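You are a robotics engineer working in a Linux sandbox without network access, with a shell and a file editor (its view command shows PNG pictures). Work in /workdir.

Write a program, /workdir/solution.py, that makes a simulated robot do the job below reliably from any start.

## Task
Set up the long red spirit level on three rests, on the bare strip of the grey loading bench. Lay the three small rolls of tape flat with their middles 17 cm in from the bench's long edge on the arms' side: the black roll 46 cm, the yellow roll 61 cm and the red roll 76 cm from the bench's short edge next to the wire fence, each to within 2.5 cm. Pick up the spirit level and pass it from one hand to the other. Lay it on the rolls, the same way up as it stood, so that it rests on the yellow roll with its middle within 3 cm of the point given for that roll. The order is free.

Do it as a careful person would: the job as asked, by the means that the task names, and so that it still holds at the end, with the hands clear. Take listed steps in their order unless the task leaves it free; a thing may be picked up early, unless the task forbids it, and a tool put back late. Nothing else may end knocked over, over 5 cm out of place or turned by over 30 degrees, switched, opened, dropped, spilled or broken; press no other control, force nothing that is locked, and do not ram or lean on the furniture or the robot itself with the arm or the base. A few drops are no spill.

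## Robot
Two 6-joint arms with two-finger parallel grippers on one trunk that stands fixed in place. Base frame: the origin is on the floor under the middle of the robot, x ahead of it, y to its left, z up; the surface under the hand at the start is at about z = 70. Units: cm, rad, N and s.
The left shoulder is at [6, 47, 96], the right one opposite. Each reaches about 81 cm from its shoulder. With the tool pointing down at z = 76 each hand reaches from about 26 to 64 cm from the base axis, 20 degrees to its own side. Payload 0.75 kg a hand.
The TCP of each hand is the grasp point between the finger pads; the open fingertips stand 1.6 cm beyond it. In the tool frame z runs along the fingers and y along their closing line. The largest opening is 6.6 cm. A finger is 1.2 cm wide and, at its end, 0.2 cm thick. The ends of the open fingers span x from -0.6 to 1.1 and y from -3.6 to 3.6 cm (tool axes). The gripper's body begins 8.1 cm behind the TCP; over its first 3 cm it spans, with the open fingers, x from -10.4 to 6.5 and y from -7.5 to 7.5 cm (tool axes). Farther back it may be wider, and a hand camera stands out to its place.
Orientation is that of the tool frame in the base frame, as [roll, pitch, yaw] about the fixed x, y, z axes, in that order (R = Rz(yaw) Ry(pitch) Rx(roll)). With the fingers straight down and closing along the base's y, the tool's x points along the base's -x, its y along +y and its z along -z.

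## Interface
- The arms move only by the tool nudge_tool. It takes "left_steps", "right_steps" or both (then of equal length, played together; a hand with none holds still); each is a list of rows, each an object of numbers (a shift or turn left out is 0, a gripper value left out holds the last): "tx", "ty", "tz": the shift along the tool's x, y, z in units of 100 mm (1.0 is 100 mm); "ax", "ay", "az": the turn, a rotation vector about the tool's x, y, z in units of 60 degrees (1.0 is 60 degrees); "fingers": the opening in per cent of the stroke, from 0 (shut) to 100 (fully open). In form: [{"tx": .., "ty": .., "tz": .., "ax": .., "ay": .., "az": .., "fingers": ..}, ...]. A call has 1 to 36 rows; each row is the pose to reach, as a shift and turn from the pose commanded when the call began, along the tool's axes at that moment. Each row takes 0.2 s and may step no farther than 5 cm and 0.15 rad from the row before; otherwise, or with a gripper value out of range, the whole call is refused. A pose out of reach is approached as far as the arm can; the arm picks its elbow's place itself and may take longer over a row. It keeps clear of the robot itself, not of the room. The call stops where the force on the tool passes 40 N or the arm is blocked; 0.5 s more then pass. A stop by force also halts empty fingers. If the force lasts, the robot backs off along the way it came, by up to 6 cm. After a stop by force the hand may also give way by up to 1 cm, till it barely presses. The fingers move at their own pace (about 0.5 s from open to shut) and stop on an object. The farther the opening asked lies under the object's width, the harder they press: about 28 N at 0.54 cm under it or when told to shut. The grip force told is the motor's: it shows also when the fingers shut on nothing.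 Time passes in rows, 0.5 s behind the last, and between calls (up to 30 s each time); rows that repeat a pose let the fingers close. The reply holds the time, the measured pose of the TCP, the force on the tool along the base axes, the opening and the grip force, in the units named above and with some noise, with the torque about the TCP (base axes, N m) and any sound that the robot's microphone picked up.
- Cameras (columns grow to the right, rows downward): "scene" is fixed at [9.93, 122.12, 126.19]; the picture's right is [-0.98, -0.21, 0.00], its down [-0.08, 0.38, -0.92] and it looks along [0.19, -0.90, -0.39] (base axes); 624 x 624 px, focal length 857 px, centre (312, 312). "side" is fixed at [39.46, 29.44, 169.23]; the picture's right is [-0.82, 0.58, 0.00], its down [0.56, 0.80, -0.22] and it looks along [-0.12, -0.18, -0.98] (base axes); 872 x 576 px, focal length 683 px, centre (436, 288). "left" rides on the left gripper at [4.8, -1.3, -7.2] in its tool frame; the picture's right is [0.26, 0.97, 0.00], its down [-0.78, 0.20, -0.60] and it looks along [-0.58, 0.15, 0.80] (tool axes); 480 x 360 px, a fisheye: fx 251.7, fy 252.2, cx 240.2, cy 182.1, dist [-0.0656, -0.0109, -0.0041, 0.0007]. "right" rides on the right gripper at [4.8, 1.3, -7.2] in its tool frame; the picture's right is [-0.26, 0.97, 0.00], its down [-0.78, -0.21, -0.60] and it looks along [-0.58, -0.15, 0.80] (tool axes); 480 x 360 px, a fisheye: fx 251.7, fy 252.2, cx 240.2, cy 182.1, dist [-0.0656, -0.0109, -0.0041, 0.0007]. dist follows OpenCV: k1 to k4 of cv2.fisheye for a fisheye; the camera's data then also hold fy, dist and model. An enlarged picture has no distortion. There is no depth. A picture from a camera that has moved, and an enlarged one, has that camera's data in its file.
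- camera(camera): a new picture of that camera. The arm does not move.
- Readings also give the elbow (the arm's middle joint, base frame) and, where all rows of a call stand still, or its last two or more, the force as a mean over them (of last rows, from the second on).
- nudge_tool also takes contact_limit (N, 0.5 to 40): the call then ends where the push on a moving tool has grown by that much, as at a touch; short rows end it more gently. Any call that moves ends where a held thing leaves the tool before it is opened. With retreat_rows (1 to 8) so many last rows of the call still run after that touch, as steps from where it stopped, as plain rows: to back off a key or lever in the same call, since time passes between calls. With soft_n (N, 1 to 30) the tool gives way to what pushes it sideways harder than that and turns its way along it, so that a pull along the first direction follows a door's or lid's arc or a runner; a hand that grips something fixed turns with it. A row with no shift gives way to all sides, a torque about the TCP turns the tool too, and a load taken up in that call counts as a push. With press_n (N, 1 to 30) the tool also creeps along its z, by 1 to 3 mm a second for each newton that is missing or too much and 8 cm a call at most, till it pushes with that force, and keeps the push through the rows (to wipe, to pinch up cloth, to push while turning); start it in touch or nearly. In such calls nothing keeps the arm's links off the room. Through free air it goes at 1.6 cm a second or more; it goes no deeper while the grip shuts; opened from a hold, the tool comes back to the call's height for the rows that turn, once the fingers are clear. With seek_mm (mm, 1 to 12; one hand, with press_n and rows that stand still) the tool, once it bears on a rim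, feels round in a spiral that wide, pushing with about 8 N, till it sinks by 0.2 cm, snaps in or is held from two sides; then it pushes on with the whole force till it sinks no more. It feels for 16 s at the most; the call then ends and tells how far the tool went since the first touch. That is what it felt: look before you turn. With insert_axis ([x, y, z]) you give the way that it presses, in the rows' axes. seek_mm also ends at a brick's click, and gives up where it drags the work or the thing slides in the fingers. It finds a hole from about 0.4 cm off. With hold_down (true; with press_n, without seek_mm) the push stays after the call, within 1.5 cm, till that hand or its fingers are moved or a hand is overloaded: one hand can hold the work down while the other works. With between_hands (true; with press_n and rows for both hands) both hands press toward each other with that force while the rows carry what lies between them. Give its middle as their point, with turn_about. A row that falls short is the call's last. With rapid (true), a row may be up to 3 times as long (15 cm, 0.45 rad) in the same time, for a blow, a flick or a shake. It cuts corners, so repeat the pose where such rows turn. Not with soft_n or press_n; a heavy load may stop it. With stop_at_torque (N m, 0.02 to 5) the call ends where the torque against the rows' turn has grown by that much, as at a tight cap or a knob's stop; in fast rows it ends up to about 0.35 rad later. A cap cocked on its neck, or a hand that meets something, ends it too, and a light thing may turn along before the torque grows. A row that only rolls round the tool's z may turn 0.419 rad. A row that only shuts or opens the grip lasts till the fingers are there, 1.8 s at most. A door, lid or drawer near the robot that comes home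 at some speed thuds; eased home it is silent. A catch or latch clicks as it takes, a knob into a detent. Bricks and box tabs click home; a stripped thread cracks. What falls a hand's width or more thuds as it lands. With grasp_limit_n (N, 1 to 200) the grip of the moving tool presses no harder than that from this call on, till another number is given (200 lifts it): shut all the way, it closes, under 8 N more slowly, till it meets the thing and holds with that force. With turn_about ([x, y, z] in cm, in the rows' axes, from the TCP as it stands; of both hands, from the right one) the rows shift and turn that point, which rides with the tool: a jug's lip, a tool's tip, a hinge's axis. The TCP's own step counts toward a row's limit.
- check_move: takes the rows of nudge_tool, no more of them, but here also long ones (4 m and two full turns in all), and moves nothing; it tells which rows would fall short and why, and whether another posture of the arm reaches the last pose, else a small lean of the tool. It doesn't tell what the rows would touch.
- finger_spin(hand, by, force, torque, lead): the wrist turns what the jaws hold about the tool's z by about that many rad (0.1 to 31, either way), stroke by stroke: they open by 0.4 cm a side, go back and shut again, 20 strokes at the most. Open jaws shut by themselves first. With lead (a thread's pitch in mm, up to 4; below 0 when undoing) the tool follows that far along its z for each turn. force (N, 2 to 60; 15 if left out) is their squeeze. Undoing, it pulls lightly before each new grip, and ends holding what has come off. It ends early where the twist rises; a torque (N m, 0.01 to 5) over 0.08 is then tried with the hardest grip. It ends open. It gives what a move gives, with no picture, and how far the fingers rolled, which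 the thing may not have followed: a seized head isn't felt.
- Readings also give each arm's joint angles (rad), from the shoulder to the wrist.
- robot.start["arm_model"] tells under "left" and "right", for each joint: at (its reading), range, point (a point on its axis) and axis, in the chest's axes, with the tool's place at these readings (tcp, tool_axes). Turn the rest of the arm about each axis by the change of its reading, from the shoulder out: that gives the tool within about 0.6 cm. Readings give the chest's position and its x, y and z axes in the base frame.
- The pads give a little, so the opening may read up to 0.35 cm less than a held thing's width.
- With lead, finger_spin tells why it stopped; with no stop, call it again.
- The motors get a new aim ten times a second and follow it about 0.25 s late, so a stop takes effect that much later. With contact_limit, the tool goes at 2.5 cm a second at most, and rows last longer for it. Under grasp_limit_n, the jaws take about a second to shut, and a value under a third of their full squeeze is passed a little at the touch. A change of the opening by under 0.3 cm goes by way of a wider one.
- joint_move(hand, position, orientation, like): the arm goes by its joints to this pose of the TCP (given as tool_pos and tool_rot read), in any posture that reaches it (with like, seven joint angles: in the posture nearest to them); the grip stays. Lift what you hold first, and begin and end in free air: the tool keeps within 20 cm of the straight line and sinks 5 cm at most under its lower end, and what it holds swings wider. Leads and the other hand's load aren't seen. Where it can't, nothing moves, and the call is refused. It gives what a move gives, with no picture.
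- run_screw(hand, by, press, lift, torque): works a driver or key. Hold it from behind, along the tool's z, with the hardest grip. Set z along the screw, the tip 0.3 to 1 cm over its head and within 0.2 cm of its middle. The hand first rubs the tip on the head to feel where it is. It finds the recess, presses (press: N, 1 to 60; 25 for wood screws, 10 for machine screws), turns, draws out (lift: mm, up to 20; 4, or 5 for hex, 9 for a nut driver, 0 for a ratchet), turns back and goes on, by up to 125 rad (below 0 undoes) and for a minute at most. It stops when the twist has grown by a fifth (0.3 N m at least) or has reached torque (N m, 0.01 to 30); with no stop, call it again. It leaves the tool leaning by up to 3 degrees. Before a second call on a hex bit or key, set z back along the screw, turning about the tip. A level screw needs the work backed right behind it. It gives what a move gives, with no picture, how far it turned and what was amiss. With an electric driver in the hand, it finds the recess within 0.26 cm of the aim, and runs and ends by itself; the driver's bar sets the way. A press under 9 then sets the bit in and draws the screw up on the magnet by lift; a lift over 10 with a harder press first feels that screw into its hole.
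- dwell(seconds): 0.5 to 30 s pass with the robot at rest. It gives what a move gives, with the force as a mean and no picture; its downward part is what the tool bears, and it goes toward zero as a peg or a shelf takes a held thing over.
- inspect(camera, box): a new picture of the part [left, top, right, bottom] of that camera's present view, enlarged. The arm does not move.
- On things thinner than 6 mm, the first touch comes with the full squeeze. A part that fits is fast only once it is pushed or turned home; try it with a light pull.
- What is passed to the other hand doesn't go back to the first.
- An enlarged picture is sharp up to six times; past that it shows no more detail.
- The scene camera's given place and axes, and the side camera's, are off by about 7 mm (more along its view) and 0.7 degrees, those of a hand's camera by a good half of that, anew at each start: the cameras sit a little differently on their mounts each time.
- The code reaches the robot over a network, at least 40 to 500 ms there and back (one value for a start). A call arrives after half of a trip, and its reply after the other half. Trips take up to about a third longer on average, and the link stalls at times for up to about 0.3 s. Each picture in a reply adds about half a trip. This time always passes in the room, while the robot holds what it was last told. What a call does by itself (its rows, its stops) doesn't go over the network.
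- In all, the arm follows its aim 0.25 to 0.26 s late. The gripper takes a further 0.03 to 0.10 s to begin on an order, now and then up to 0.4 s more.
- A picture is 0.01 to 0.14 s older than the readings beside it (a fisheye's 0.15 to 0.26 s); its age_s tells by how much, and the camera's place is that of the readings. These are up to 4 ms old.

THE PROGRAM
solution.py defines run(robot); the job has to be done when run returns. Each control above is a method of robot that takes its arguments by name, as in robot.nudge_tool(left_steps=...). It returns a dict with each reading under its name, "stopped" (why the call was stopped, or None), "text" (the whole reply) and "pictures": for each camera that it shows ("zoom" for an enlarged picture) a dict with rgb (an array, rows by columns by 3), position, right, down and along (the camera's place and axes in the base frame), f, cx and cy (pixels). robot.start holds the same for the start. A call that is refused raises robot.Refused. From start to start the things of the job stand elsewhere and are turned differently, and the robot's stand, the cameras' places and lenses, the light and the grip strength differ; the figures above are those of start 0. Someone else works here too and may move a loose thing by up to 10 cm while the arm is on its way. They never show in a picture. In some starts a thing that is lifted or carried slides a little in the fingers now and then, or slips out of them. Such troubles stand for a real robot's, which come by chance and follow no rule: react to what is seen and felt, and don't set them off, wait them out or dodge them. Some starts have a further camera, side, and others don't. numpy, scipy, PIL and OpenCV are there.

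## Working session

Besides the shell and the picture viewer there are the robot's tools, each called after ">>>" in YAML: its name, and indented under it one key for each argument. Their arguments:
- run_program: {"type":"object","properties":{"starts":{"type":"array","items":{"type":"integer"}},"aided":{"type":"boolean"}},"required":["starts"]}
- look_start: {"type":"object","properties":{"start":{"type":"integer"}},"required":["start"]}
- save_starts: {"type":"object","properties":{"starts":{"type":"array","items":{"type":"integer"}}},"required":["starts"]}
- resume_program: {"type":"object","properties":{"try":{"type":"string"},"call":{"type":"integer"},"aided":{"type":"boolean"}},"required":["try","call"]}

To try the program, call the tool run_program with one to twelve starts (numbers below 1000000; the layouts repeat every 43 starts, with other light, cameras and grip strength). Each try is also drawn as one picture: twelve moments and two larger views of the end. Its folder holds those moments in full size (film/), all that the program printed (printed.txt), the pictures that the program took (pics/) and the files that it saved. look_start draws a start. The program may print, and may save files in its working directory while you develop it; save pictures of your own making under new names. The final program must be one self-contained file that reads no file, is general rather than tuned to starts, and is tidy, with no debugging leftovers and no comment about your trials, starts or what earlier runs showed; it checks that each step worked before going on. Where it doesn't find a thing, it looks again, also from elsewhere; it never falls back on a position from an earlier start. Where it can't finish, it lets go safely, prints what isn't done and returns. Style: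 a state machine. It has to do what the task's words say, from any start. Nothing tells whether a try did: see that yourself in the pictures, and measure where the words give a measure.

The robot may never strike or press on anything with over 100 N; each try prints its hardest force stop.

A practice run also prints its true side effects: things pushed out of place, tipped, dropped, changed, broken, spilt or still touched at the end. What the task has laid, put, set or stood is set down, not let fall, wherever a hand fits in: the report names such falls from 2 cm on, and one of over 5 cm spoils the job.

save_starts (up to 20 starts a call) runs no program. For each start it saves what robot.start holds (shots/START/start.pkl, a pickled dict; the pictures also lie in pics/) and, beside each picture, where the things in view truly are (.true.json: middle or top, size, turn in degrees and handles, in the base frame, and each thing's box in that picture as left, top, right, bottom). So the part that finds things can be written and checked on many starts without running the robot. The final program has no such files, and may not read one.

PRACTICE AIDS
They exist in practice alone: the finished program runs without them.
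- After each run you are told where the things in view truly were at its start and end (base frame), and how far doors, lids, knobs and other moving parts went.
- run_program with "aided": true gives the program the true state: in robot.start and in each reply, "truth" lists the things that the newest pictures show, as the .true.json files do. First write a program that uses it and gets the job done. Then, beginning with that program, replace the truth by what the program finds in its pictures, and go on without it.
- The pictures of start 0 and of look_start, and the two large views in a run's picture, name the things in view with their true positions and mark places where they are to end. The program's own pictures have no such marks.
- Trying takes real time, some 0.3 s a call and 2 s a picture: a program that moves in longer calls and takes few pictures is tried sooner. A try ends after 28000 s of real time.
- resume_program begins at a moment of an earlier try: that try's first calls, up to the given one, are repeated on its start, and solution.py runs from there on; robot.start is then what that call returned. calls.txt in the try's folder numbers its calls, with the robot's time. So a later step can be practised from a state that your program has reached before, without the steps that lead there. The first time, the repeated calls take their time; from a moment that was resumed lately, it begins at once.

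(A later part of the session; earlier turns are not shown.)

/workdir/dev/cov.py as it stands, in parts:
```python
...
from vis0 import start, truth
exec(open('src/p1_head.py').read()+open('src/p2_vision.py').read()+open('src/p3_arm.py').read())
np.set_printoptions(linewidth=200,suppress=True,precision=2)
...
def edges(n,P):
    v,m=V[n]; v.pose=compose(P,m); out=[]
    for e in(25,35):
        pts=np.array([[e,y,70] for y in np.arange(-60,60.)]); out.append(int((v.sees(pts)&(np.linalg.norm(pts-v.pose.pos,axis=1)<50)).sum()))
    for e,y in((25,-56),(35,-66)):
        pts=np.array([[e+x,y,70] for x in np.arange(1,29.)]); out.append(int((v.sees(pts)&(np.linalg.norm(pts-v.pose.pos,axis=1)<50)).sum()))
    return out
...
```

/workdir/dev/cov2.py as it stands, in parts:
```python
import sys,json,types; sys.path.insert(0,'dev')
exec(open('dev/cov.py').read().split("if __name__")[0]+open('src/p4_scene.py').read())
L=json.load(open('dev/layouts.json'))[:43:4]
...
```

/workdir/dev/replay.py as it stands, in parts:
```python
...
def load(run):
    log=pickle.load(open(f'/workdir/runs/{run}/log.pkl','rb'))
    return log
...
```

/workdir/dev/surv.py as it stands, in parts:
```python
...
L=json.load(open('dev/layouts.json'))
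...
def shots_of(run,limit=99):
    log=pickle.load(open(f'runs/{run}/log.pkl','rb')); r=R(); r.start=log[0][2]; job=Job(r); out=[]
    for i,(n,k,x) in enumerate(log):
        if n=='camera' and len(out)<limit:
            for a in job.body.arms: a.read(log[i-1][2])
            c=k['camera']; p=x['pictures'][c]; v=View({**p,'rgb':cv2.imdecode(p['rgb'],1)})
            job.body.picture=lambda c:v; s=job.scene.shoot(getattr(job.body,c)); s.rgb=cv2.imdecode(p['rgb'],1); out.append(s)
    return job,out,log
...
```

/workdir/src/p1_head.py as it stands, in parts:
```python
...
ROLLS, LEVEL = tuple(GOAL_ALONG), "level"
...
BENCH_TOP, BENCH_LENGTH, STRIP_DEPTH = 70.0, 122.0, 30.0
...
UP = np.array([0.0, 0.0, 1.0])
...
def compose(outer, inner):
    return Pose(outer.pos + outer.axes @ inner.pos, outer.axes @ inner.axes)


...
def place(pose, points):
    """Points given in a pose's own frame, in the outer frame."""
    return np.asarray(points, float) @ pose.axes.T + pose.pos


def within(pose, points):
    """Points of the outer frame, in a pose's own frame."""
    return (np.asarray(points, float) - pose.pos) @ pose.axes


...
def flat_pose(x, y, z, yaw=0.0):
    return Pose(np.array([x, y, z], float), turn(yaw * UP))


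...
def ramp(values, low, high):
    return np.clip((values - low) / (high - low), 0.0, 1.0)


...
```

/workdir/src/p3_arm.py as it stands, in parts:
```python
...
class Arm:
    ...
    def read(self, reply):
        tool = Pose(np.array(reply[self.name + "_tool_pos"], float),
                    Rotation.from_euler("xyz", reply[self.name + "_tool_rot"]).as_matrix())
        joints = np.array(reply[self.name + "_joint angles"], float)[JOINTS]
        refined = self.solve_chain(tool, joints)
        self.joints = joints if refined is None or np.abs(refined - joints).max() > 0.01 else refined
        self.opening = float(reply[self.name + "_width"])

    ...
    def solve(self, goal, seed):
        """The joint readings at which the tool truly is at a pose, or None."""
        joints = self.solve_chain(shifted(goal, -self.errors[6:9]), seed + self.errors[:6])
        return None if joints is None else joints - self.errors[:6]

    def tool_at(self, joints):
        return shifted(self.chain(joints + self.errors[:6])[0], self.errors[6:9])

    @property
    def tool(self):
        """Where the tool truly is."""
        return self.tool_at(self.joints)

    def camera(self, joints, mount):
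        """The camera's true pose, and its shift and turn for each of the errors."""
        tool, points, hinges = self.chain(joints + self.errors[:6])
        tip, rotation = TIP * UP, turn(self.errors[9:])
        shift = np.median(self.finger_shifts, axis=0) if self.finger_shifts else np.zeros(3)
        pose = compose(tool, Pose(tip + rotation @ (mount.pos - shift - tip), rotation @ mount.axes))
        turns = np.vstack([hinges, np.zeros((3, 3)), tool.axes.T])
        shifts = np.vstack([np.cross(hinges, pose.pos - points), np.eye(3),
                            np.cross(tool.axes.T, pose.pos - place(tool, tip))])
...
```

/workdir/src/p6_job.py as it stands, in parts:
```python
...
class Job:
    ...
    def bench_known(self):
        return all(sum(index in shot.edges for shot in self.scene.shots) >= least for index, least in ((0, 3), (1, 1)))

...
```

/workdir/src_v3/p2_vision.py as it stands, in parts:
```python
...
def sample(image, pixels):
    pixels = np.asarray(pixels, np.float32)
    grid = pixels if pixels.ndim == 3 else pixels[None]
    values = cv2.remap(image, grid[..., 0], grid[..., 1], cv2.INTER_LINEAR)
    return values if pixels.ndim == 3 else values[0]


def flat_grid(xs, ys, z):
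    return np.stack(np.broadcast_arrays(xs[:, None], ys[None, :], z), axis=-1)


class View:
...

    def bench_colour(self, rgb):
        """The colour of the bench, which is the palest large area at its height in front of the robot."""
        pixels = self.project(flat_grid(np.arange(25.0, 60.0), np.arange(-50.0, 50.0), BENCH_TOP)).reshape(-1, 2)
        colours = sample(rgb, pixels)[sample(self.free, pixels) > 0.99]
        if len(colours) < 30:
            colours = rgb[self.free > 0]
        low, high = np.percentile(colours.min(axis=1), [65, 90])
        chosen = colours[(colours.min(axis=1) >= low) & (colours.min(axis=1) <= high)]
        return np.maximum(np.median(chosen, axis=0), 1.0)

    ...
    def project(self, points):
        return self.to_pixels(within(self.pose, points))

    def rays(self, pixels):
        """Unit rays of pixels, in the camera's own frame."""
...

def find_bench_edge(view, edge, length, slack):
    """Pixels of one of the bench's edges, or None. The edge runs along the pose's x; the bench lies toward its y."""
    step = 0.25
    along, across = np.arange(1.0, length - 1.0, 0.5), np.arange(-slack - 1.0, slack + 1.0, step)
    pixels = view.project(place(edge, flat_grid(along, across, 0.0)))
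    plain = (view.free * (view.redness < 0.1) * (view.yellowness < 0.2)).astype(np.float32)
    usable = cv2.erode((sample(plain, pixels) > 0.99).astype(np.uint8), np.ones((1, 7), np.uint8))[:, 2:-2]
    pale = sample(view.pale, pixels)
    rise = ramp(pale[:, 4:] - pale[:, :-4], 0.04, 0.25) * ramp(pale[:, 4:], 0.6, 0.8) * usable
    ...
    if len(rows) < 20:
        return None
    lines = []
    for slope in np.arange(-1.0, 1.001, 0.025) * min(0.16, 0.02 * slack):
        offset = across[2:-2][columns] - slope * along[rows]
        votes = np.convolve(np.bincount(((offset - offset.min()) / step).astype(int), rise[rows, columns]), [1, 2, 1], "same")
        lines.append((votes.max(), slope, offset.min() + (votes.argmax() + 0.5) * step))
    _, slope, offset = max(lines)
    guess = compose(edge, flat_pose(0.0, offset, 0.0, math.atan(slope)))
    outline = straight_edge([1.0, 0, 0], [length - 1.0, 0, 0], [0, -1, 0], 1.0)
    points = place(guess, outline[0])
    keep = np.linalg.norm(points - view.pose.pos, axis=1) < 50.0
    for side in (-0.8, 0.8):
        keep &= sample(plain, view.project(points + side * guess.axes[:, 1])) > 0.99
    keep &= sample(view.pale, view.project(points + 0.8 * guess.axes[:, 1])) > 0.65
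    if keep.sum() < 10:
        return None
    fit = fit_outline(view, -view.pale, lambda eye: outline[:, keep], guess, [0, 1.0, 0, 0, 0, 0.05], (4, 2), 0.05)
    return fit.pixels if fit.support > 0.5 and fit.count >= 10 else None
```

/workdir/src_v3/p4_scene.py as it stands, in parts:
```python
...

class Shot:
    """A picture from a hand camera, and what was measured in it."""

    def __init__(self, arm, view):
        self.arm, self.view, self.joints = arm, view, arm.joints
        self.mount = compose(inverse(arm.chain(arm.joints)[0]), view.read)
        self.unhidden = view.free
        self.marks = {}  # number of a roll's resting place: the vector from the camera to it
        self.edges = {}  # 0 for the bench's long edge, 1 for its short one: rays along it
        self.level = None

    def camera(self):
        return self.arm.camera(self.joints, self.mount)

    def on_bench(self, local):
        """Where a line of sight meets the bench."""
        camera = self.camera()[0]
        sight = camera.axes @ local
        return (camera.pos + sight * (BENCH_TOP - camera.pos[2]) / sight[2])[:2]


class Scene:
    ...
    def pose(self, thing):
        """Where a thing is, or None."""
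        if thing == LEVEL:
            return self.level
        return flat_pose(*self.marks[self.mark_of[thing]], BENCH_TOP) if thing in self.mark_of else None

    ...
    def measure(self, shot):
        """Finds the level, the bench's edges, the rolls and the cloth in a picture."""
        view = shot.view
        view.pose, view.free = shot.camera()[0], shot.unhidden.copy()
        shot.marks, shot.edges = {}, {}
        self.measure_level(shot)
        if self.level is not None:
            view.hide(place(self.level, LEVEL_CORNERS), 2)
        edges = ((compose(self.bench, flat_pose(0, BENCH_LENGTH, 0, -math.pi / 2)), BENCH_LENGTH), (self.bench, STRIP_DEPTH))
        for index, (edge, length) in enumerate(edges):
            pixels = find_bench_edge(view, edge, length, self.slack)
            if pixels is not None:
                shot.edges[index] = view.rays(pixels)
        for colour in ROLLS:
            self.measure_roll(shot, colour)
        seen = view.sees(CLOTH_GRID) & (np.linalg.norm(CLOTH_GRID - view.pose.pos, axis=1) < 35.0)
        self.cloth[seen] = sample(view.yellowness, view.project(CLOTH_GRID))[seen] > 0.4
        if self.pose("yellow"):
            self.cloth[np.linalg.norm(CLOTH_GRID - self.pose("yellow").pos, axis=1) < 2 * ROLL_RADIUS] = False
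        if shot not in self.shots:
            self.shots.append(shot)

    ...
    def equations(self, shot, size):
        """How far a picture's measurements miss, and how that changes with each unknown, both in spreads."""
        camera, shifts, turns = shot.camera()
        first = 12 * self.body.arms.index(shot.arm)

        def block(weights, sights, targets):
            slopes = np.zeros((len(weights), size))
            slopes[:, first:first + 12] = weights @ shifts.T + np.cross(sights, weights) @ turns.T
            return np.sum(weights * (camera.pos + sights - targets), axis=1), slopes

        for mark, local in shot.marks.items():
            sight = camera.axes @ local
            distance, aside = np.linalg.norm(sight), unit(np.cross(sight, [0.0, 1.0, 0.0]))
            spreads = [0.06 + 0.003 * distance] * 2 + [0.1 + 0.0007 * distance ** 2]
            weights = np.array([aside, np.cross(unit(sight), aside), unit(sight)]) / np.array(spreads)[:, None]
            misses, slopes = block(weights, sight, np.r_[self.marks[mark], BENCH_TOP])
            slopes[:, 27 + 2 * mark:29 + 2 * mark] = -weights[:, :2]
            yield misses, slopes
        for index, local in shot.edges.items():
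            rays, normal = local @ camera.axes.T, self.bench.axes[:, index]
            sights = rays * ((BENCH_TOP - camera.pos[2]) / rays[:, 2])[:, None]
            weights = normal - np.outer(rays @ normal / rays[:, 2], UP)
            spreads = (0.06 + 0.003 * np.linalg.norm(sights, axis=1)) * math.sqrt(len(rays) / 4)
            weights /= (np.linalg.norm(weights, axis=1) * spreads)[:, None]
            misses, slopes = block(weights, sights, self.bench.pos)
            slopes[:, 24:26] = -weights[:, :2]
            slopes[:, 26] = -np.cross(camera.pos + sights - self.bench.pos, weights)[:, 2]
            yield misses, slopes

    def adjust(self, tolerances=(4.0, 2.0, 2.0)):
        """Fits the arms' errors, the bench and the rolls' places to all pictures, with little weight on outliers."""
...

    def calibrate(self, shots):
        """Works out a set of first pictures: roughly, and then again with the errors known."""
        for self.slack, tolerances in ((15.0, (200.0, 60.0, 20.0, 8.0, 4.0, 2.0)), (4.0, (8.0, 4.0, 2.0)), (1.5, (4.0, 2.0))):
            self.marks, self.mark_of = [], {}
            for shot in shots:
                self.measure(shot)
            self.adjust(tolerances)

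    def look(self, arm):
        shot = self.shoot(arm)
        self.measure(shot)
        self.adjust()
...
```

>>> run_program:
  starts: [100,101,102,103,104,105,106,107,108,109,110,111]
  aided: true

```text
start 100: the program ran to its end; ended at 38 s after 30 calls; force stops 0; side effects: none; picture: runs/014_start100/film.png
truly, at the start (base frame, cm): insulating tape middle [42.6, 7.3, 70.9], turned -174.0 degrees; loading bench bare strip top [44.5, -5.0, 70.0], turned 90.0 degrees; insulating tape middle [33.3, -35.7, 70.9], turned -47.0 degrees; insulating tape middle [39.8, -7.0, 70.9], turned -164.0 degrees; spirit level middle [33.1, -6.9, 72.6], turned 90.0 degrees; battery cell middle [73.3, -36.2, 84.7], turned 90.0 degrees; battery cell middle [73.3, -23.6, 84.7], turned 90.0 degrees; battery cell middle [73.3, -48.6, 84.7], turned 90.0 degrees; battery cell middle [73.3, -11.2, 84.7], turned 90.0 degrees; battery cell middle [73.2, 1.3, 84.7], turned 90.0 degrees; battery cell middle [73.2, 13.7, 84.7], turned 90.0 degrees
truly, at the end (base frame, cm): insulating tape middle [42.6, 7.3, 70.9], turned -174.0 degrees; loading bench bare strip top [44.5, -5.0, 70.0], turned 90.0 degrees; insulating tape middle [33.3, -35.7, 70.9], turned -47.0 degrees; insulating tape middle [39.8, -7.0, 70.9], turned -164.0 degrees; spirit level middle [33.1, -6.9, 72.6], turned 90.0 degrees; microfibre cloth middle [44.8, 41.8, 70.3], its own corners [[35.5, 51.6, 70.3], [34.9, 33.0, 70.3], [53.5, 32.3, 70.3], [54.1, 50.9, 70.3]], 100% lying open; battery cell middle [73.3, 38.6, 84.7], turned 90.0 degrees; battery cell middle [73.3, -36.2, 84.7], turned 90.0 degrees; battery cell middle [73.3, -48.6, 84.7], turned 90.0 degrees; battery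 cell middle [73.3, 26.2, 84.7], turned 90.0 degrees; battery cell middle [73.3, -23.6, 84.7], turned 90.0 degrees
bench [ 30.4 -66.1  70. ]

start 101: the program ran to its end; ended at 35 s after 30 calls; force stops 0; side effects: none; picture: runs/014_start101/film.png
truly, at the start (base frame, cm): insulating tape middle [45.4, 24.6, 70.9], turned -166.0 degrees; loading bench bare strip top [44.5, 0.0, 70.0], turned 90.0 degrees; insulating tape middle [35.5, -21.6, 70.9], turned 169.0 degrees; insulating tape middle [40.9, -5.9, 70.9], turned -73.0 degrees; spirit level middle [33.4, 9.8, 72.6], turned 90.0 degrees; battery cell middle [73.3, -18.6, 84.7], turned 90.0 degrees; battery cell middle [73.2, 18.7, 84.7], turned 90.0 degrees; battery cell middle [73.3, -6.2, 84.7], turned 90.0 degrees; battery cell middle [73.3, -31.2, 84.7], turned 90.0 degrees; battery cell middle [73.3, 31.2, 84.7], turned 90.0 degrees; microfibre cloth middle [44.8, 46.8, 70.3], its own corners [[35.5, 56.6, 70.3], [34.9, 38.0, 70.3], [53.5, 37.3, 70.3], [54.1, 55.9, 70.3]], 100% lying open; battery cell middle [73.2, 6.3, 84.7], turned 90.0 degrees
truly, at the end (base frame, cm): insulating tape middle [45.4, 24.6, 70.9], turned -166.0 degrees; loading bench bare strip top [44.5, 0.0, 70.0], turned 90.0 degrees; insulating tape middle [35.5, -21.6, 70.9], turned 169.0 degrees; insulating tape middle [40.9, -5.9, 70.9], turned -73.0 degrees; spirit level middle [33.4, 9.8, 72.6], turned 90.0 degrees; microfibre cloth middle [44.8, 46.8, 70.3], its own corners [[35.5, 56.6, 70.3], [34.9, 38.0, 70.3], [53.5, 37.3, 70.3], [54.1, 55.9, 70.3]], 100% lying open; battery cell middle [73.3, -43.6, 84.7], turned 90.0 degrees; battery cell middle [73.3, 43.6, 84.7], turned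 90.0 degrees; battery cell middle [73.3, -31.2, 84.7], turned 90.0 degrees; battery cell middle [73.3, 31.2, 84.7], turned 90.0 degrees; battery cell middle [73.3, -18.6, 84.7], turned 90.0 degrees
bench [ 30.9 -60.8  70. ]

start 102: the program ran to its end; ended at 30 s after 30 calls; force stops 0; side effects: none; picture: runs/014_start102/film.png
truly, at the start (base frame, cm): insulating tape middle [37.6, 13.8, 70.9], turned 180.0 degrees; loading bench bare strip top [39.5, 0.0, 70.0], turned 90.0 degrees; insulating tape middle [37.7, -35.2, 70.9], turned -36.0 degrees; insulating tape middle [42.2, -13.0, 70.9], turned 93.0 degrees; spirit level middle [29.4, 3.8, 72.6], turned 90.0 degrees; battery cell middle [68.3, -18.6, 84.7], turned 90.0 degrees; battery cell middle [68.2, 18.7, 84.7], turned 90.0 degrees; battery cell middle [68.3, -6.2, 84.7], turned 90.0 degrees; battery cell middle [68.2, 6.3, 84.7], turned 90.0 degrees; battery cell middle [68.3, -31.2, 84.7], turned 90.0 degrees; battery cell middle [68.3, 31.2, 84.7], turned 90.0 degrees; microfibre cloth middle [39.8, 46.8, 70.3], its own corners [[30.5, 56.6, 70.3], [29.9, 38.0, 70.3], [48.5, 37.3, 70.3], [49.1, 55.9, 70.3]], 100% lying open; battery cell middle [68.3, -43.6, 84.7], turned 90.0 degrees; battery cell middle [68.3, 43.6, 84.7], turned 90.0 degrees
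truly, at the end (base frame, cm): insulating tape middle [37.6, 13.8, 70.9], turned 180.0 degrees; loading bench bare strip top [39.5, 0.0, 70.0], turned 90.0 degrees; insulating tape middle [37.7, -35.2, 70.9], turned -36.0 degrees; insulating tape middle [42.2, -13.0, 70.9], turned 93.0 degrees; spirit level middle [29.4, 3.8, 72.6], turned 90.0 degrees; microfibre cloth middle [39.8, 46.8, 70.3], its own corners [[30.5, 56.6, 70.3], [29.9, 38.0, 70.3], [48.5, 37.3, 70.3], [49.1, 55.9, 70.3]], 100% lying open; battery cell middle [68.3, -43.6, 84.7], turned 90.0 degrees; battery cell middle [68.3, 43.6, 84.7], turned 90.0 degrees; battery cell middle [68.3, 31.2, 84.7], turned 90.0 degrees; battery cell middle [68.3, -31.2, 84.7], turned 90.0 degrees; battery cell middle [68.2, 18.7, 84.7], turned 90.0 degrees; battery cell middle [68.3, -18.6, 84.7], turned 90.0 degrees
bench [ 25.2 -60.8  70. ]

start 103: the program ran to its end; ended at 42 s after 30 calls; force stops 0; side effects: none; picture: runs/014_start103/film.png
truly, at the start (base frame, cm): insulating tape middle [46.4, 23.0, 70.9], turned -85.0 degrees; loading bench bare strip top [44.5, 0.0, 70.0], turned 90.0 degrees; insulating tape middle [41.2, -31.3, 70.9], turned 130.0 degrees; insulating tape middle [43.4, -7.9, 70.9], turned -31.0 degrees; spirit level middle [33.1, -9.1, 72.6], turned 90.0 degrees; battery cell middle [73.3, -31.1, 84.7], turned 90.0 degrees; battery cell middle [73.3, -18.6, 84.7], turned 90.0 degrees; battery cell middle [73.3, -43.5, 84.7], turned 90.0 degrees; battery cell middle [73.3, -6.2, 84.7], turned 90.0 degrees; battery cell middle [73.2, 6.3, 84.7], turned 90.0 degrees; battery cell middle [73.2, 18.8, 84.7], turned 90.0 degrees
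truly, at the end (base frame, cm): insulating tape middle [46.4, 23.0, 70.9], turned -85.0 degrees; loading bench bare strip top [44.5, 0.0, 70.0], turned 90.0 degrees; insulating tape middle [41.2, -31.3, 70.9], turned 130.0 degrees; insulating tape middle [43.4, -7.9, 70.9], turned -31.0 degrees; spirit level middle [33.1, -9.1, 72.6], turned 90.0 degrees; microfibre cloth middle [44.8, 46.8, 70.3], its own corners [[35.5, 56.6, 70.3], [34.9, 38.0, 70.3], [53.5, 37.4, 70.3], [54.1, 55.9, 70.3]], 100% lying open; battery cell middle [73.3, 43.6, 84.7], turned 90.0 degrees; battery cell middle [73.3, -43.5, 84.7], turned 90.0 degrees; battery cell middle [73.3, 31.2, 84.7], turned 90.0 degrees; battery cell middle [73.3, -31.1, 84.7], turned 90.0 degrees; battery cell middle [73.2, 18.8, 84.7], turned 90.0 degrees; battery cell middle [73.3, -18.6, 84.7], turned 90.0 degrees
bench [ 29.9 -61.1  70. ]

start 104: the program ran to its end; ended at 36 s after 30 calls; force stops 0; side effects: none; picture: runs/014_start104/film.png
truly, at the start (base frame, cm): insulating tape middle [42.3, 33.6, 70.9], turned 17.0 degrees; loading bench bare strip top [44.5, 0.0, 70.0], turned 90.0 degrees; insulating tape middle [45.5, -18.6, 70.9], turned 166.0 degrees; insulating tape middle [45.3, 4.2, 70.9], turned -14.0 degrees; spirit level middle [33.5, 6.7, 72.6], turned 90.0 degrees; battery cell middle [73.2, 18.8, 84.7], turned 90.0 degrees; microfibre cloth middle [44.8, 46.8, 70.3], its own corners [[35.5, 56.6, 70.3], [34.9, 38.0, 70.3], [53.5, 37.4, 70.3], [54.1, 55.9, 70.3]], 100% lying open; battery cell middle [73.3, 31.2, 84.7], turned 90.0 degrees; battery cell middle [73.3, -18.6, 84.7], turned 90.0 degrees; battery cell middle [73.3, -6.2, 84.7], turned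 90.0 degrees; battery cell middle [73.2, 6.3, 84.7], turned 90.0 degrees
truly, at the end (base frame, cm): insulating tape middle [42.3, 33.6, 70.9], turned 17.0 degrees; loading bench bare strip top [44.5, 0.0, 70.0], turned 90.0 degrees; insulating tape middle [45.5, -18.6, 70.9], turned 166.0 degrees; insulating tape middle [45.3, 4.2, 70.9], turned -14.0 degrees; spirit level middle [33.5, 6.7, 72.6], turned 90.0 degrees; microfibre cloth middle [44.8, 46.8, 70.3], its own corners [[35.5, 56.6, 70.3], [34.9, 38.0, 70.3], [53.5, 37.4, 70.3], [54.1, 55.9, 70.3]], 100% lying open; battery cell middle [73.3, 43.6, 84.7], turned 90.0 degrees; battery cell middle [73.3, -43.5, 84.7], turned 90.0 degrees; battery cell middle [73.3, 31.2, 84.7], turned 90.0 degrees; battery cell middle [73.2, 18.8, 84.7], turned 90.0 degrees
bench [ 29.9 -61.   70. ]

start 105: the program ran to its end; ended at 31 s after 30 calls; force stops 0; side effects: none; picture: runs/014_start105/film.png
truly, at the start (base frame, cm): insulating tape middle [48.2, 21.7, 70.9], turned -140.0 degrees; loading bench bare strip top [39.5, 0.0, 70.0], turned 90.0 degrees; insulating tape middle [48.3, -35.8, 70.9], turned 173.0 degrees; insulating tape middle [48.3, -7.4, 70.9], turned 17.0 degrees; spirit level middle [29.5, -1.0, 72.6], turned 90.0 degrees; battery cell middle [68.3, -18.6, 84.7], turned 90.0 degrees; battery cell middle [68.3, -6.2, 84.7], turned 90.0 degrees; battery cell middle [68.3, -31.2, 84.7], turned 90.0 degrees; battery cell middle [68.2, 6.3, 84.7], turned 90.0 degrees; battery cell middle [68.2, 18.7, 84.7], turned 90.0 degrees; battery cell middle [68.3, -43.6, 84.7], turned 90.0 degrees; battery cell middle [68.3, 31.2, 84.7], turned 90.0 degrees
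truly, at the end (base frame, cm): insulating tape middle [48.2, 21.7, 70.9], turned -140.0 degrees; loading bench bare strip top [39.5, 0.0, 70.0], turned 90.0 degrees; insulating tape middle [48.3, -35.8, 70.9], turned 173.0 degrees; insulating tape middle [48.3, -7.4, 70.9], turned 17.0 degrees; spirit level middle [29.5, -1.0, 72.6], turned 90.0 degrees; microfibre cloth middle [39.8, 46.8, 70.3], its own corners [[30.5, 56.6, 70.3], [29.9, 38.0, 70.3], [48.5, 37.3, 70.3], [49.1, 55.9, 70.3]], 100% lying open; battery cell middle [68.3, -43.6, 84.7], turned 90.0 degrees; battery cell middle [68.3, 43.6, 84.7], turned 90.0 degrees; battery cell middle [68.3, 31.2, 84.7], turned 90.0 degrees; battery cell middle [68.3, -31.2, 84.7], turned 90.0 degrees; battery cell middle [68.2, 18.7, 84.7], turned 90.0 degrees; battery cell middle [68.3, -18.6, 84.7], turned 90.0 degrees
bench [ 24.6 -61.3  70. ]

start 106: the program ran to its end; ended at 30 s after 30 calls; force stops 0; side effects: none; picture: runs/014_start106/film.png
truly, at the start (base frame, cm): insulating tape middle [54.6, 21.8, 70.9], turned 26.0 degrees; loading bench bare strip top [44.5, 0.0, 70.0], turned 90.0 degrees; insulating tape middle [50.0, -24.1, 70.9], turned -143.0 degrees; insulating tape middle [41.7, -0.8, 70.9], turned 97.0 degrees; spirit level middle [35.1, -5.8, 72.6], turned 90.0 degrees; battery cell middle [73.2, 6.3, 84.7], turned 90.0 degrees; battery cell middle [73.3, -6.2, 84.7], turned 90.0 degrees; battery cell middle [73.3, -18.6, 84.7], turned 90.0 degrees; battery cell middle [73.2, 18.8, 84.7], turned 90.0 degrees
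truly, at the end (base frame, cm): insulating tape middle [54.6, 21.8, 70.9], turned 26.0 degrees; loading bench bare strip top [44.5, 0.0, 70.0], turned 90.0 degrees; insulating tape middle [50.0, -24.1, 70.9], turned -143.0 degrees; insulating tape middle [41.7, -0.8, 70.9], turned 97.0 degrees; spirit level middle [35.1, -5.8, 72.6], turned 90.0 degrees; microfibre cloth middle [44.8, 46.8, 70.3], its own corners [[35.5, 56.6, 70.3], [34.9, 38.0, 70.3], [53.5, 37.4, 70.3], [54.1, 55.9, 70.3]], 100% lying open; battery cell middle [73.3, -43.5, 84.7], turned 90.0 degrees; battery cell middle [73.3, 43.6, 84.7], turned 90.0 degrees; battery cell middle [73.3, 31.2, 84.7], turned 90.0 degrees; battery cell middle [73.3, -31.1, 84.7], turned 90.0 degrees; battery cell middle [73.2, 18.8, 84.7], turned 90.0 degrees; battery cell middle [73.3, -18.6, 84.7], turned 90.0 degrees
bench [ 29.6 -61.2  70. ]

start 107: the program ran to its end; ended at 30 s after 30 calls; force stops 0; side effects: none; picture: runs/014_start107/film.png
truly, at the start (base frame, cm): insulating tape middle [56.1, 37.0, 70.9], turned -91.0 degrees; loading bench bare strip top [49.5, 5.0, 70.0], turned 90.0 degrees; insulating tape middle [48.9, -19.8, 70.9], turned -92.0 degrees; insulating tape middle [45.3, -8.5, 70.9], turned -111.0 degrees; spirit level middle [38.7, 0.7, 72.6], turned 90.0 degrees; battery cell middle [78.3, 36.2, 84.7], turned 90.0 degrees; battery cell middle [78.2, 23.7, 84.7], turned 90.0 degrees; microfibre cloth middle [49.8, 51.8, 70.3], its own corners [[40.5, 61.6, 70.3], [39.9, 43.0, 70.3], [58.5, 42.3, 70.3], [59.1, 60.9, 70.3]], 100% lying open; battery cell middle [78.3, 48.6, 84.7], turned 90.0 degrees; battery cell middle [78.2, 11.3, 84.7],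 turned 90.0 degrees
truly, at the end (base frame, cm): insulating tape middle [56.1, 37.0, 70.9], turned -91.0 degrees; loading bench bare strip top [49.5, 5.0, 70.0], turned 90.0 degrees; insulating tape middle [48.9, -19.8, 70.9], turned -92.0 degrees; insulating tape middle [45.3, -8.5, 70.9], turned -111.0 degrees; spirit level middle [38.7, 0.7, 72.6], turned 90.0 degrees; microfibre cloth middle [49.8, 51.8, 70.3], its own corners [[40.5, 61.6, 70.3], [39.9, 43.0, 70.3], [58.5, 42.3, 70.3], [59.1, 60.9, 70.3]], 100% lying open; battery cell middle [78.3, -38.6, 84.7], turned 90.0 degrees; battery cell middle [78.3, 36.2, 84.7], turned 90.0 degrees; battery cell middle [78.3, 48.6, 84.7], turned 90.0 degrees
bench [ 35.  -56.6  70. ]

start 108: the program ran to its end; ended at 31 s after 30 calls; force stops 0; side effects: none; picture: runs/014_start108/film.png
truly, at the start (base frame, cm): insulating tape middle [35.5, 28.9, 70.9], turned -133.0 degrees; loading bench bare strip top [44.5, 5.0, 70.0], turned 90.0 degrees; insulating tape middle [51.8, -16.8, 70.9], turned 107.0 degrees; insulating tape middle [40.0, 3.2, 70.9], turned -9.0 degrees; spirit level middle [33.8, -5.8, 72.6], turned 90.0 degrees; battery cell middle [73.3, 36.2, 84.7], turned 90.0 degrees; battery cell middle [73.2, 23.7, 84.7], turned 90.0 degrees; battery cell middle [73.3, 48.6, 84.7], turned 90.0 degrees; microfibre cloth middle [44.8, 51.8, 70.3], its own corners [[35.5, 61.6, 70.3], [34.9, 43.0, 70.3], [53.5, 42.3, 70.3], [54.1, 60.9, 70.3]], 100% lying open; battery cell middle [73.2, 11.3, 84.7], turned 90.0 degrees; battery cell middle [73.3, -13.6, 84.7], turned 90.0 degrees; battery cell middle [73.3, -1.2, 84.7], turned 90.0 degrees
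truly, at the end (base frame, cm): insulating tape middle [35.5, 28.9, 70.9], turned -133.0 degrees; loading bench bare strip top [44.5, 5.0, 70.0], turned 90.0 degrees; insulating tape middle [51.8, -16.8, 70.9], turned 107.0 degrees; insulating tape middle [40.0, 3.2, 70.9], turned -9.0 degrees; spirit level middle [33.8, -5.8, 72.6], turned 90.0 degrees; microfibre cloth middle [44.8, 51.8, 70.3], its own corners [[35.5, 61.6, 70.3], [34.9, 43.0, 70.3], [53.5, 42.3, 70.3], [54.1, 60.9, 70.3]], 100% lying open; battery cell middle [73.3, -38.6, 84.7], turned 90.0 degrees; battery cell middle [73.3, 36.2, 84.7], turned 90.0 degrees; battery cell middle [73.3, 48.6, 84.7], turned 90.0 degrees; battery cell middle [73.3, -26.2, 84.7], turned 90.0 degrees
bench [ 29.8 -56.   70. ]

start 109: the program ran to its end; ended at 31 s after 30 calls; force stops 0; side effects: none; picture: runs/014_start109/film.png
truly, at the start (base frame, cm): insulating tape middle [51.8, 20.9, 70.9], turned 72.0 degrees; loading bench bare strip top [44.5, 5.0, 70.0], turned 90.0 degrees; insulating tape middle [43.4, -25.7, 70.9], turned -14.0 degrees; insulating tape middle [43.3, -11.9, 70.9], turned 35.0 degrees; spirit level middle [35.8, 7.5, 72.6], turned 90.0 degrees; battery cell middle [73.3, -26.2, 84.7], turned 90.0 degrees; battery cell middle [73.3, -13.6, 84.7], turned 90.0 degrees; battery cell middle [73.3, -38.6, 84.7], turned 90.0 degrees; battery cell middle [73.3, -1.2, 84.7], turned 90.0 degrees; battery cell middle [73.2, 11.3, 84.7], turned 90.0 degrees
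truly, at the end (base frame, cm): insulating tape middle [51.8, 20.9, 70.9], turned 72.0 degrees; loading bench bare strip top [44.5, 5.0, 70.0], turned 90.0 degrees; insulating tape middle [43.4, -25.7, 70.9], turned -14.0 degrees; insulating tape middle [43.3, -11.9, 70.9], turned 35.0 degrees; spirit level middle [35.8, 7.5, 72.6], turned 90.0 degrees; microfibre cloth middle [44.8, 51.8, 70.3], its own corners [[35.5, 61.6, 70.3], [34.9, 43.0, 70.3], [53.5, 42.3, 70.3], [54.1, 60.9, 70.3]], 100% lying open; battery cell middle [73.3, -38.6, 84.7], turned 90.0 degrees; battery cell middle [73.3, 36.2, 84.7], turned 90.0 degrees; battery cell middle [73.3, 48.6, 84.7], turned 90.0 degrees; battery cell middle [73.3, -26.2, 84.7], turned 90.0 degrees; battery cell middle [73.2, 23.7, 84.7], turned 90.0 degrees
bench [ 29.6 -56.   70. ]

start 110: the program ran to its end; ended at 35 s after 30 calls; force stops 0; side effects: none; picture: runs/014_start110/film.png
truly, at the start (base frame, cm): insulating tape middle [34.2, 37.9, 70.9], turned 162.0 degrees; loading bench bare strip top [39.5, 5.0, 70.0], turned 90.0 degrees; insulating tape middle [30.0, -27.3, 70.9], turned 42.0 degrees; insulating tape middle [41.7, -2.5, 70.9], turned 147.0 degrees; spirit level middle [27.2, 11.6, 72.6], turned 90.0 degrees; battery cell middle [68.3, -13.6, 84.7], turned 90.0 degrees; battery cell middle [68.2, 23.7, 84.7], turned 90.0 degrees; battery cell middle [68.3, -1.2, 84.7], turned 90.0 degrees; battery cell middle [68.2, 11.3, 84.7], turned 90.0 degrees; battery cell middle [68.3, 36.2, 84.7], turned 90.0 degrees; battery cell middle [68.3, -26.2, 84.7], turned 90.0 degrees; battery cell middle [68.3, 48.6, 84.7], turned 90.0 degrees; battery cell middle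 [68.3, -38.6, 84.7], turned 90.0 degrees; microfibre cloth middle [39.8, 51.8, 70.3], its own corners [[30.5, 61.6, 70.3], [29.9, 43.0, 70.3], [48.5, 42.3, 70.3], [49.1, 60.9, 70.3]], 100% lying open
truly, at the end (base frame, cm): insulating tape middle [34.2, 37.9, 70.9], turned 162.0 degrees; loading bench bare strip top [39.5, 5.0, 70.0], turned 90.0 degrees; insulating tape middle [30.0, -27.3, 70.9], turned 42.0 degrees; insulating tape middle [41.7, -2.5, 70.9], turned 147.0 degrees; spirit level middle [27.2, 11.6, 72.6], turned 90.0 degrees; microfibre cloth middle [39.8, 51.8, 70.3], its own corners [[30.5, 61.6, 70.3], [29.9, 43.0, 70.3], [48.5, 42.3, 70.3], [49.1, 60.9, 70.3]], 100% lying open; battery cell middle [68.3, -38.6, 84.7], turned 90.0 degrees; battery cell middle [68.3, 36.2, 84.7], turned 90.0 degrees; battery cell middle [68.3, 48.6, 84.7], turned 90.0 degrees; battery cell middle [68.3, -26.2, 84.7], turned 90.0 degrees; battery cell middle [68.2, 23.7, 84.7], turned 90.0 degrees; battery cell middle [68.3, -13.6, 84.7], turned 90.0 degrees; battery cell middle [68.2, 11.3, 84.7], turned 90.0 degrees
bench [ 24.6 -55.8  70. ]

start 111: the program ran to its end; ended at 33 s after 30 calls; force stops 0; side effects: none; picture: runs/014_start111/film.png
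truly, at the start (base frame, cm): insulating tape middle [59.5, 26.5, 70.9], turned 19.0 degrees; loading bench bare strip top [49.5, 5.0, 70.0], turned 90.0 degrees; insulating tape middle [50.5, -15.1, 70.9], turned 25.0 degrees; insulating tape middle [54.0, -5.6, 70.9], turned 76.0 degrees; spirit level middle [38.5, 15.0, 72.6], turned 90.0 degrees
truly, at the end (base frame, cm): insulating tape middle [59.5, 26.5, 70.9], turned 19.0 degrees; loading bench bare strip top [49.5, 5.0, 70.0], turned 90.0 degrees; insulating tape middle [50.5, -15.1, 70.9], turned 25.0 degrees; insulating tape middle [54.0, -5.6, 70.9], turned 76.0 degrees; spirit level middle [38.5, 15.0, 72.6], turned 90.0 degrees; microfibre cloth middle [49.8, 51.8, 70.3], its own corners [[40.5, 61.6, 70.3], [39.9, 43.0, 70.3], [58.5, 42.3, 70.3], [59.1, 60.9, 70.3]], 100% lying open; battery cell middle [78.3, -38.6, 84.7], turned 90.0 degrees; battery cell middle [78.3, 36.2, 84.7], turned 90.0 degrees; battery cell middle [78.3, 48.6, 84.7], turned 90.0 degrees
bench [ 35.5 -56.1  70. ]
```

```bash
cd /workdir && python - <<'E'
p='src/p2_vision.py'; s=open(p).read()
a=s.index('def find_bench_edge'); b=s.index('    guess = compose(edge, flat_pose(0.0, offset')
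s=s[:a]+'''def bench_begins(view, edge, along, across):
    """How surely the bench begins at each point of a grid round an edge, which has the bench toward its y."""
    outer, inner = (view.project(place(edge, flat_grid(along, across + side, 0.0))) for side in (-0.5, 0.5))
    usable = (sample(view.plain, outer) > 0.99) & (sample(view.plain, inner) > 0.99)
    pale = sample(view.pale, inner)
    return usable * ramp(pale - sample(view.pale, outer), 0.04, 0.16) * ramp(pale, 0.6, 0.8)


def find_bench_edge(view, edge, length, slack):
    """Pixels of one of the bench's edges, or None. The edge runs along the pose's x; the bench lies toward its y."""
    step = 0.25
    along, across = np.arange(1.0, length - 1.0, 0.5), np.arange(-slack - 0.5, slack + 0.6, step)
    rise = bench_begins(view, edge, along, across)
    rows, columns = np.nonzero(rise)
    if len(rows) < 20:
        return None
    lines = []
    for slope in np.arange(-1.0, 1.001, 0.025) * min(0.16, 0.02 * slack):
        offset = across[columns] - slope * along[rows]
        votes = np.convolve(np.bincount(((offset - offset.min()) / step).astype(int), rise[rows, columns]), [1, 2, 1], "same")
        lines.append((votes.max(), slope, offset.min() + (votes.argmax() + 0.5) * step))
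    _, slope, offset = max(lines)
'''+s[b:]
s=s.replace("keep &= sample(plain, ","keep &= sample(view.plain, ")
s=s.replace('''    def bench_colour(self, rgb):''','''    @property
    def plain(self):
        """The searched area without its red and yellow parts."""
        return self.free * (self.redness < 0.1) * (self.yellowness < 0.2)

    def bench_colour(self, rgb):''')
open(p,'w').write(s)
p='src/p4_scene.py'; s=open(p).read()
s=s.replace('''

class Shot:''','''# The bench's long edge, its end at the fence and its other end, seen from its corner at the fence, with their lengths.
EDGES = ((flat_pose(0.0, BENCH_LENGTH, 0.0, -math.pi / 2), BENCH_LENGTH), (flat_pose(0.0, 0.0, 0.0), STRIP_DEPTH),
         (flat_pose(STRIP_DEPTH, BENCH_LENGTH, 0.0, math.pi), STRIP_DEPTH))


class Shot:''')
s=s.replace("# 0 for the bench's long edge, 1 for its short one: rays along it","# number of one of the bench's edges: rays along it")
s=s.replace('''        edges = ((compose(self.bench, flat_pose(0, BENCH_LENGTH, 0, -math.pi / 2)), BENCH_LENGTH), (self.bench, STRIP_DEPTH))
        for index, (edge, length) in enumerate(edges):
            pixels = find_bench_edge(view, edge, length, self.slack)
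''','''        for index, (edge, length) in enumerate(EDGES if self.slack < 5.0 else EDGES[:1]):
            pixels = find_bench_edge(view, compose(self.bench, edge), length, min(self.slack, 2.0) if index else self.slack)
''')
s=s.replace('''            rays, normal = local @ camera.axes.T, self.bench.axes[:, index]
''','''            edge, rays = compose(self.bench, EDGES[index][0]), local @ camera.axes.T
''')
s=s.replace("weights = normal - np.outer(rays @ normal / rays[:, 2], UP)","weights = edge.axes[:, 1] - np.outer(rays @ edge.axes[:, 1] / rays[:, 2], UP)")
s=s.replace("misses, slopes = block(weights, sights, self.bench.pos)","misses, slopes = block(weights, sights, edge.pos)")
s=s.replace('''    def calibrate(self, shots):''','''    def find_ends(self):
        """Slides the bench lengthwise to where all pictures together show its two ends.

        A line on the floor or the fence may pass for an end from one place, but not from all.
        """
        shifts = np.arange(-15.0, 15.1, 0.25)
        votes = np.zeros(len(shifts))
        for shot, (index, sign) in itertools.product(self.shots, ((1, 1.0), (2, -1.0))):
            shot.view.pose = shot.camera()[0]
            rise = bench_begins(shot.view, compose(self.bench, EDGES[index][0]), np.arange(1.0, STRIP_DEPTH - 1.0), sign * shifts)
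            votes += np.convolve(np.minimum(rise.sum(axis=0), 10.0), np.bartlett(11), "same")
        self.votes = votes
        self.bench = compose(self.bench, flat_pose(0.0, shifts[votes.argmax()], 0.0))

    def calibrate(self, shots):''')
s=s.replace('''            self.adjust(tolerances)

    def look''','''            self.adjust(tolerances)
            if self.slack > 5.0:
                self.find_ends()

    def look''')
open(p,'w').write(s)
E
cat > dev/survall.py <<'E'
import sys,os; src=open('dev/surv.py').read().split("if __name__")[0]; exec(src)
from scipy.signal import find_peaks
for run in sys.argv[1:]:
    run=os.path.basename(run)
    try: job,shots,log=shots_of(run,12)
    except Exception as e: print(run,'ERR',e); continue
    if len(shots)<12: continue
    l=L[int(run.split('start')[1])%43]; sc=job.scene; sc.calibrate(shots); tb=flat_pose(l['xc']-14.5,l['yc']-61,70)
    v=getattr(sc,'votes',None); pk=sorted([(round(v[i]),round((i-v.argmax())*.25,1)) for i in find_peaks(np.r_[v,0])[0]],reverse=True)[:3] if v is not None else ''
    err=[within(sc.bench,sc.pose(c).pos)[:2]-within(tb,[*r,70])[:2] if sc.pose(c) else [9,9] for c,r in zip(ROLLS,l['rolls'])]
    print(run,(sc.bench.pos-tb.pos)[:2],'n',[sum(i in s.edges for s in shots) for i in range(3)],pk,'rel',np.mean(err,0),'max%.2f'%np.abs(err).max(),flush=True)
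E
(python dev/survall.py runs/009* runs/010* runs/013* > /tmp/a.txt & python dev/survall.py runs/014* > /tmp/b.txt; wait); cat /tmp/a.txt /tmp/b.txt
```

```text
009_start0 [0.97 0.27] n [12, 2, 2] [(202, np.float64(0.0)), (19, np.float64(-7.8)), (14, np.float64(-10.8))] rel [-0.09 -0.05] max0.13
009_start25 [0.54 0.2 ] n [12, 1, 1] [(187, np.float64(0.0)), (11, np.float64(-8.2)), (10, np.float64(9.8))] rel [ 0. -0.] max0.04
009_start3 [0.05 0.26] n [9, 2, 0] [(192, np.float64(0.0)), (25, np.float64(-8.8)), (23, np.float64(-11.8))] rel [-0.09  0.09] max0.18
009_start34 [-0.68 -0.24] n [7, 2, 0] [(182, np.float64(0.0)), (35, np.float64(12.0)), (26, np.float64(-8.0))] rel [-0.03 -0.17] max0.18
010_start21 [ 0.04 -0.53] n [12, 2, 0] [(198, np.float64(0.0)), (42, np.float64(-11.5)), (39, np.float64(10.0))] rel [ 0.06 -0.15] max0.21
010_start25 [0.45 0.13] n [12, 1, 2] [(192, np.float64(0.0)), (12, np.float64(-8.8)), (11, np.float64(9.8))] rel [0.04 0.01] max0.13
010_start4 [-0.06 -0.07] n [12, 2, 1] [(176, np.float64(0.0)), (26, np.float64(-9.8)), (15, np.float64(9.8))] rel [-0.08  0.02] max0.14
010_start40 [0.95 0.09] n [7, 1, 2] [(266, np.float64(0.0)), (48, np.float64(16.0)), (34, np.float64(-4.0))] rel [-0.01 -0.13] max0.25
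013_start12 [-0.6  -0.17] n [12, 2, 1] [(232, np.float64(0.0)), (35, np.float64(16.8)), (35, np.float64(-3.5))] rel [-0.03  0.02] max0.05
013_start2 [0.55 0.22] n [10, 2, 1] [(179, np.float64(0.0)), (20, np.float64(-7.8)), (15, np.float64(13.5))] rel [-0.05 -0.05] max0.13
013_start25 [0.56 0.15] n [12, 1, 2] [(186, np.float64(0.0)), (12, np.float64(-8.5)), (10, np.float64(9.8))] rel [0.02 0.02] max0.13
013_start7 [-0.43 -0.25] n [12, 2, 1] [(206, np.float64(0.0)), (33, np.float64(-7.8)), (31, np.float64(13.8))] rel [-0.01 -0.02] max0.16
014_start100 [ 0.39 -0.13] n [11, 2, 2] [(257, np.float64(0.0)), (43, np.float64(16.8)), (34, np.float64(-4.0))] rel [-0.05 -0.09] max0.17
014_start101 [0.89 0.17] n [12, 2, 1] [(250, np.float64(0.0)), (38, np.float64(-8.0)), (27, np.float64(14.0))] rel [-0.12  0.03] max0.14
014_start102 [0.17 0.15] n [10, 2, 1] [(225, np.float64(0.0)), (40, np.float64(-8.2)), (22, np.float64(13.5))] rel [-0.14 -0.16] max0.23
014_start103 [-0.16  0.02] n [11, 2, 1] [(178, np.float64(0.0)), (26, np.float64(13.2)), (10, np.float64(-7.5))] rel [-0.04  0.04] max0.11
014_start104 [-0.13 -0.03] n [11, 2, 0] [(171, np.float64(0.0)), (39, np.float64(12.8)), (35, np.float64(-7.8))] rel [-0.05  0.06] max0.16
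014_start105 [-0.46 -0.12] n [10, 2, 1] [(238, np.float64(0.0)), (27, np.float64(-7.8)), (19, np.float64(-4.5))] rel [-0.02 -0.12] max0.22
014_start106 [-0.44 -0.15] n [12, 2, 1] [(237, np.float64(0.0)), (18, np.float64(-5.0)), (17, np.float64(-8.0))] rel [-0.02 -0.17] max0.35
014_start107 [-0.   -0.57] n [12, 2, 1] [(207, np.float64(0.0)), (35, np.float64(-11.5)), (22, np.float64(-8.8))] rel [-0.01 -0.11] max0.18
014_start108 [-0.22  0.06] n [12, 3, 1] [(233, np.float64(0.0)), (23, np.float64(-8.0)), (18, np.float64(-11.0))] rel [-0.05 -0.03] max0.19
014_start109 [-0.38  0.01] n [12, 3, 2] [(251, np.float64(0.0)), (32, np.float64(-11.5)), (15, np.float64(-8.8))] rel [-0.12 -0.09] max0.16
014_start110 [-0.36  0.21] n [8, 2, 1] [(187, np.float64(0.0)), (14, np.float64(-8.0)), (13, np.float64(-10.8))] rel [-0.09  0.13] max0.22
014_start111 [ 0.54 -0.05] n [12, 1, 2] [(215, np.float64(0.0)), (35, np.float64(-11.5)), (22, np.float64(9.0))] rel [-0.05  0.12] max0.25
```

```bash
cd /workdir && python - <<'E'
p='src/p4_scene.py'; s=open(p).read()
s=s.replace("        self.votes = votes\n","")
open(p,'w').write(s)
p='src/p6_job.py'; s=open(p).read()
s=s.replace('''        return all(sum(index in shot.edges for shot in self.scene.shots) >= least for index, least in ((0, 3), (1, 1)))''',
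'''        edges = [index for shot in self.scene.shots for index in shot.edges]
        return 3 <= edges.count(0) < len(edges)''')
open(p,'w').write(s)
E
sed -n '/PICK level/,$p' runs/013_start25/notes.txt | grep -E "settle|STOP|TEXT" | cut -c1-200; echo; grep -v settle runs/013_start12/notes.txt | grep -B4 -A8 STOPPED | cut -c1-220; python - <<'E'
import pickle
for run,ii in (('013_start25',range(119,125)),):
    log=pickle.load(open(f'/workdir/runs/{run}/log.pkl','rb'))
    for i in ii:
        n,k,r=log[i]; print(i,n,len(k.get('left_steps',[])),r['t'],r['left_tool_pos'],r['left_width'],[ (x['centre'],x['tilt']) for x in r.get('truth',[]) if x['name']=='spirit level'],r['text'][:0])
    print(log[122][2]['text'][:900])
E
```

```text
[115]    settle [ 0.11 -0.08  0.18] lead [ 0.25 -0.19 -0.1 ] F [-8.6, 5.3, 6.4] spare22.6
[116]    settle [ 0.12 -0.08  0.08] lead [ 0.23 -0.2  -0.02] F [-8.3, 6.4, 6.4] spare22.1
[119]    settle [ 0.1  -0.12  0.03] lead [ 0.23 -0.16  0.02] F [-8.1, 6.2, 7.9] spare21.1
[121]    settle [ 0.07 -0.05 -0.1 ] lead [ 0.57 -0.35  1.91] F [11.5, -6.9, -16.6] spare21.2
[122] STOPPED stopped in row 8 (left hand): the held thing left the tool; the commanded pose is now the measured one

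[91] t167 PICK -> CARRY w2.16 F32.8 held[39.7 -7.5 72.7] T[52.2,10.0,70.9] T[52.3,-19.8,70.9] T[52.1,-5.0,70.9] L[40.1,-7.0,72.6] y90.0 t0
[95] t174 CARRY -> PASS w2.17 F32.8 held[43.7 -0.1 77.3] T[52.2,10.0,70.9] T[52.3,-19.8,70.9] T[52.1,-5.0,70.9] L[43.9,0.8,73.9] y90.0 t4
[98]    follow right [43.8   0.48 75.48] shift [ 0.57 -0.06 -1.85] turn [-0.95 -7.51 -0.75] | T[52.2,10.0,70.9] T[52.3,-19.8,70.9] T[52.1,-5.0,70.9] L[43.9,0.9,74.0] y90.0 t4
[107] t198 HAND_OVER -> CARRY w2.15 F33.1 held[43.8  0.3 75.4] T[52.2,10.0,70.9] T[52.3,-19.8,70.9] T[52.1,-5.0,70.9] L[44.1,0.9,74.0] y90.0 t3
[109] STOPPED stopped in row 8 (right hand): the held thing left the tool; the commanded pose is now the measured one
[109] carry TROUBLE stopped in row 8 (right hand): the held thing left the tool; the commanded pose is now the measured one
[115]    look right b[ 51.8 -20.1  70. ] y[51.8 -5.3 70. ] l[47.3 -2.2 72.6] yaw90.0 tip0.0 [0] | T[52.2,10.0,70.9] T[52.3,-19.8,70.9] T[52.1,-5.0,70.9] L[47.6,-1.8,72.6] y90.0 t0
[115] t210 RECOVER -> CHOOSE  T[52.2,10.0,70.9] T[52.3,-19.8,70.9] T[52.1,-5.0,70.9] L[47.6,-1.8,72.6] y90.0 t0
[115] t210 CHOOSE -> PICK level right lean0.57 h-90>-90 from[47.3 -2.2 72.6] to[51.7 -5.1 74.5] merit4.5 
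[118]    look right b[ 51.8 -20.   70. ] y[51.8 -5.2 70. ] l[47.3 -2.1 72.6] yaw89.8 tip0.0 [0] | T[52.2,10.0,70.9] T[52.3,-19.8,70.9] T[52.1,-5.0,70.9] L[47.6,-1.8,72.6] y90.0 t0
[122]    look right b[ 51.8 -20.   70. ] y[51.8 -5.2 70. ] l[47.3 -2.  72.6] yaw90.0 tip0.0 [0] | T[52.2,10.0,70.9] T[52.3,-19.8,70.9] T[52.1,-5.0,70.9] L[47.6,-1.8,72.6] y90.0 t0
[124] t224 PICK -> CARRY w2.21 F32.9 held[47.4 -1.8 72.9] T[52.2,10.0,70.9] T[52.3,-19.8,70.9] T[52.1,-5.0,70.9] L[47.6,-1.8,72.6] y90.0 t0
[126] t228 CARRY -> LAY w2.21 F33.2 held[51.5 -5.3 76.5] T[52.2,10.0,70.9] T[52.3,-19.8,70.9] T[52.1,-5.0,70.9] L[51.7,-5.2,76.2] y90.0 t0
119 nudge_tool 5 197.4 [39.35, 19.04, 73.67] 5.19 [([38.5, 15.0, 72.6], 0)] 
120 nudge_tool 3 198.7 [39.39, 19.0, 73.66] 2.17 [([38.6, 15.0, 72.6], 0)] 
121 nudge_tool 5 200.4 [39.41, 18.93, 75.86] 2.17 [([38.7, 15.0, 74.8], 0)] 
122 nudge_tool 12 202.6 [42.4, 10.45, 77.09] 0.01 [([43.5, 12.0, 71.1], 90)] 
123 nudge_tool 2 203.7 [42.45, 10.44, 77.29] 0.01 [([43.5, 12.0, 71.1], 90)] 
124 nudge_tool 3 205.2 [42.46, 10.46, 77.32] 5.16 [([43.5, 12.0, 71.1], 90)] 
t: 202.6
left_tool_pos: [42.4, 10.45, 77.09]
left_tool_rot: [3.096, -0.509, -1.511]
left_wrist_force: [10.0, -8.2, -4.0]
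left_wrist_torque: [0.07, 0.27, -0.26]
left_width: 0.01
left_gripper_force: 23.8
left_joint angles: [0.63, 0.695, 0.0, 1.641, 0.747, 0.639, 1.674]
left_elbow: [25.05, 33.13, 115.45]
right_tool_pos: [29.66, -42.6, 91.95]
right_tool_rot: [-3.115, 0.002, -3.093]
right_wrist_force: [2.5, 0.8, 1.7]
right_wrist_torque: [-0.08, 0.33, 0.02]
right_width: 6.57
right_gripper_force: 0.0
right_joint angles: [0.206, -0.265, 0.0, 2.344, -0.031, 1.065, 0.171]
right_elbow: [3.78, -47.26, 126.38]
left joints allow a turn about the tool's z of: [4.712, -1.396]
chest position: [0.0, -0.01, 96.0]
chest axes: [[1.0, 0.0, 0.0], [0.0, 1.0, 0.0], [0.0, 0.0, 1.0]]
stopped in row 8 (left hand): the held thing left the tool; the commanded pose is now the measured one
```

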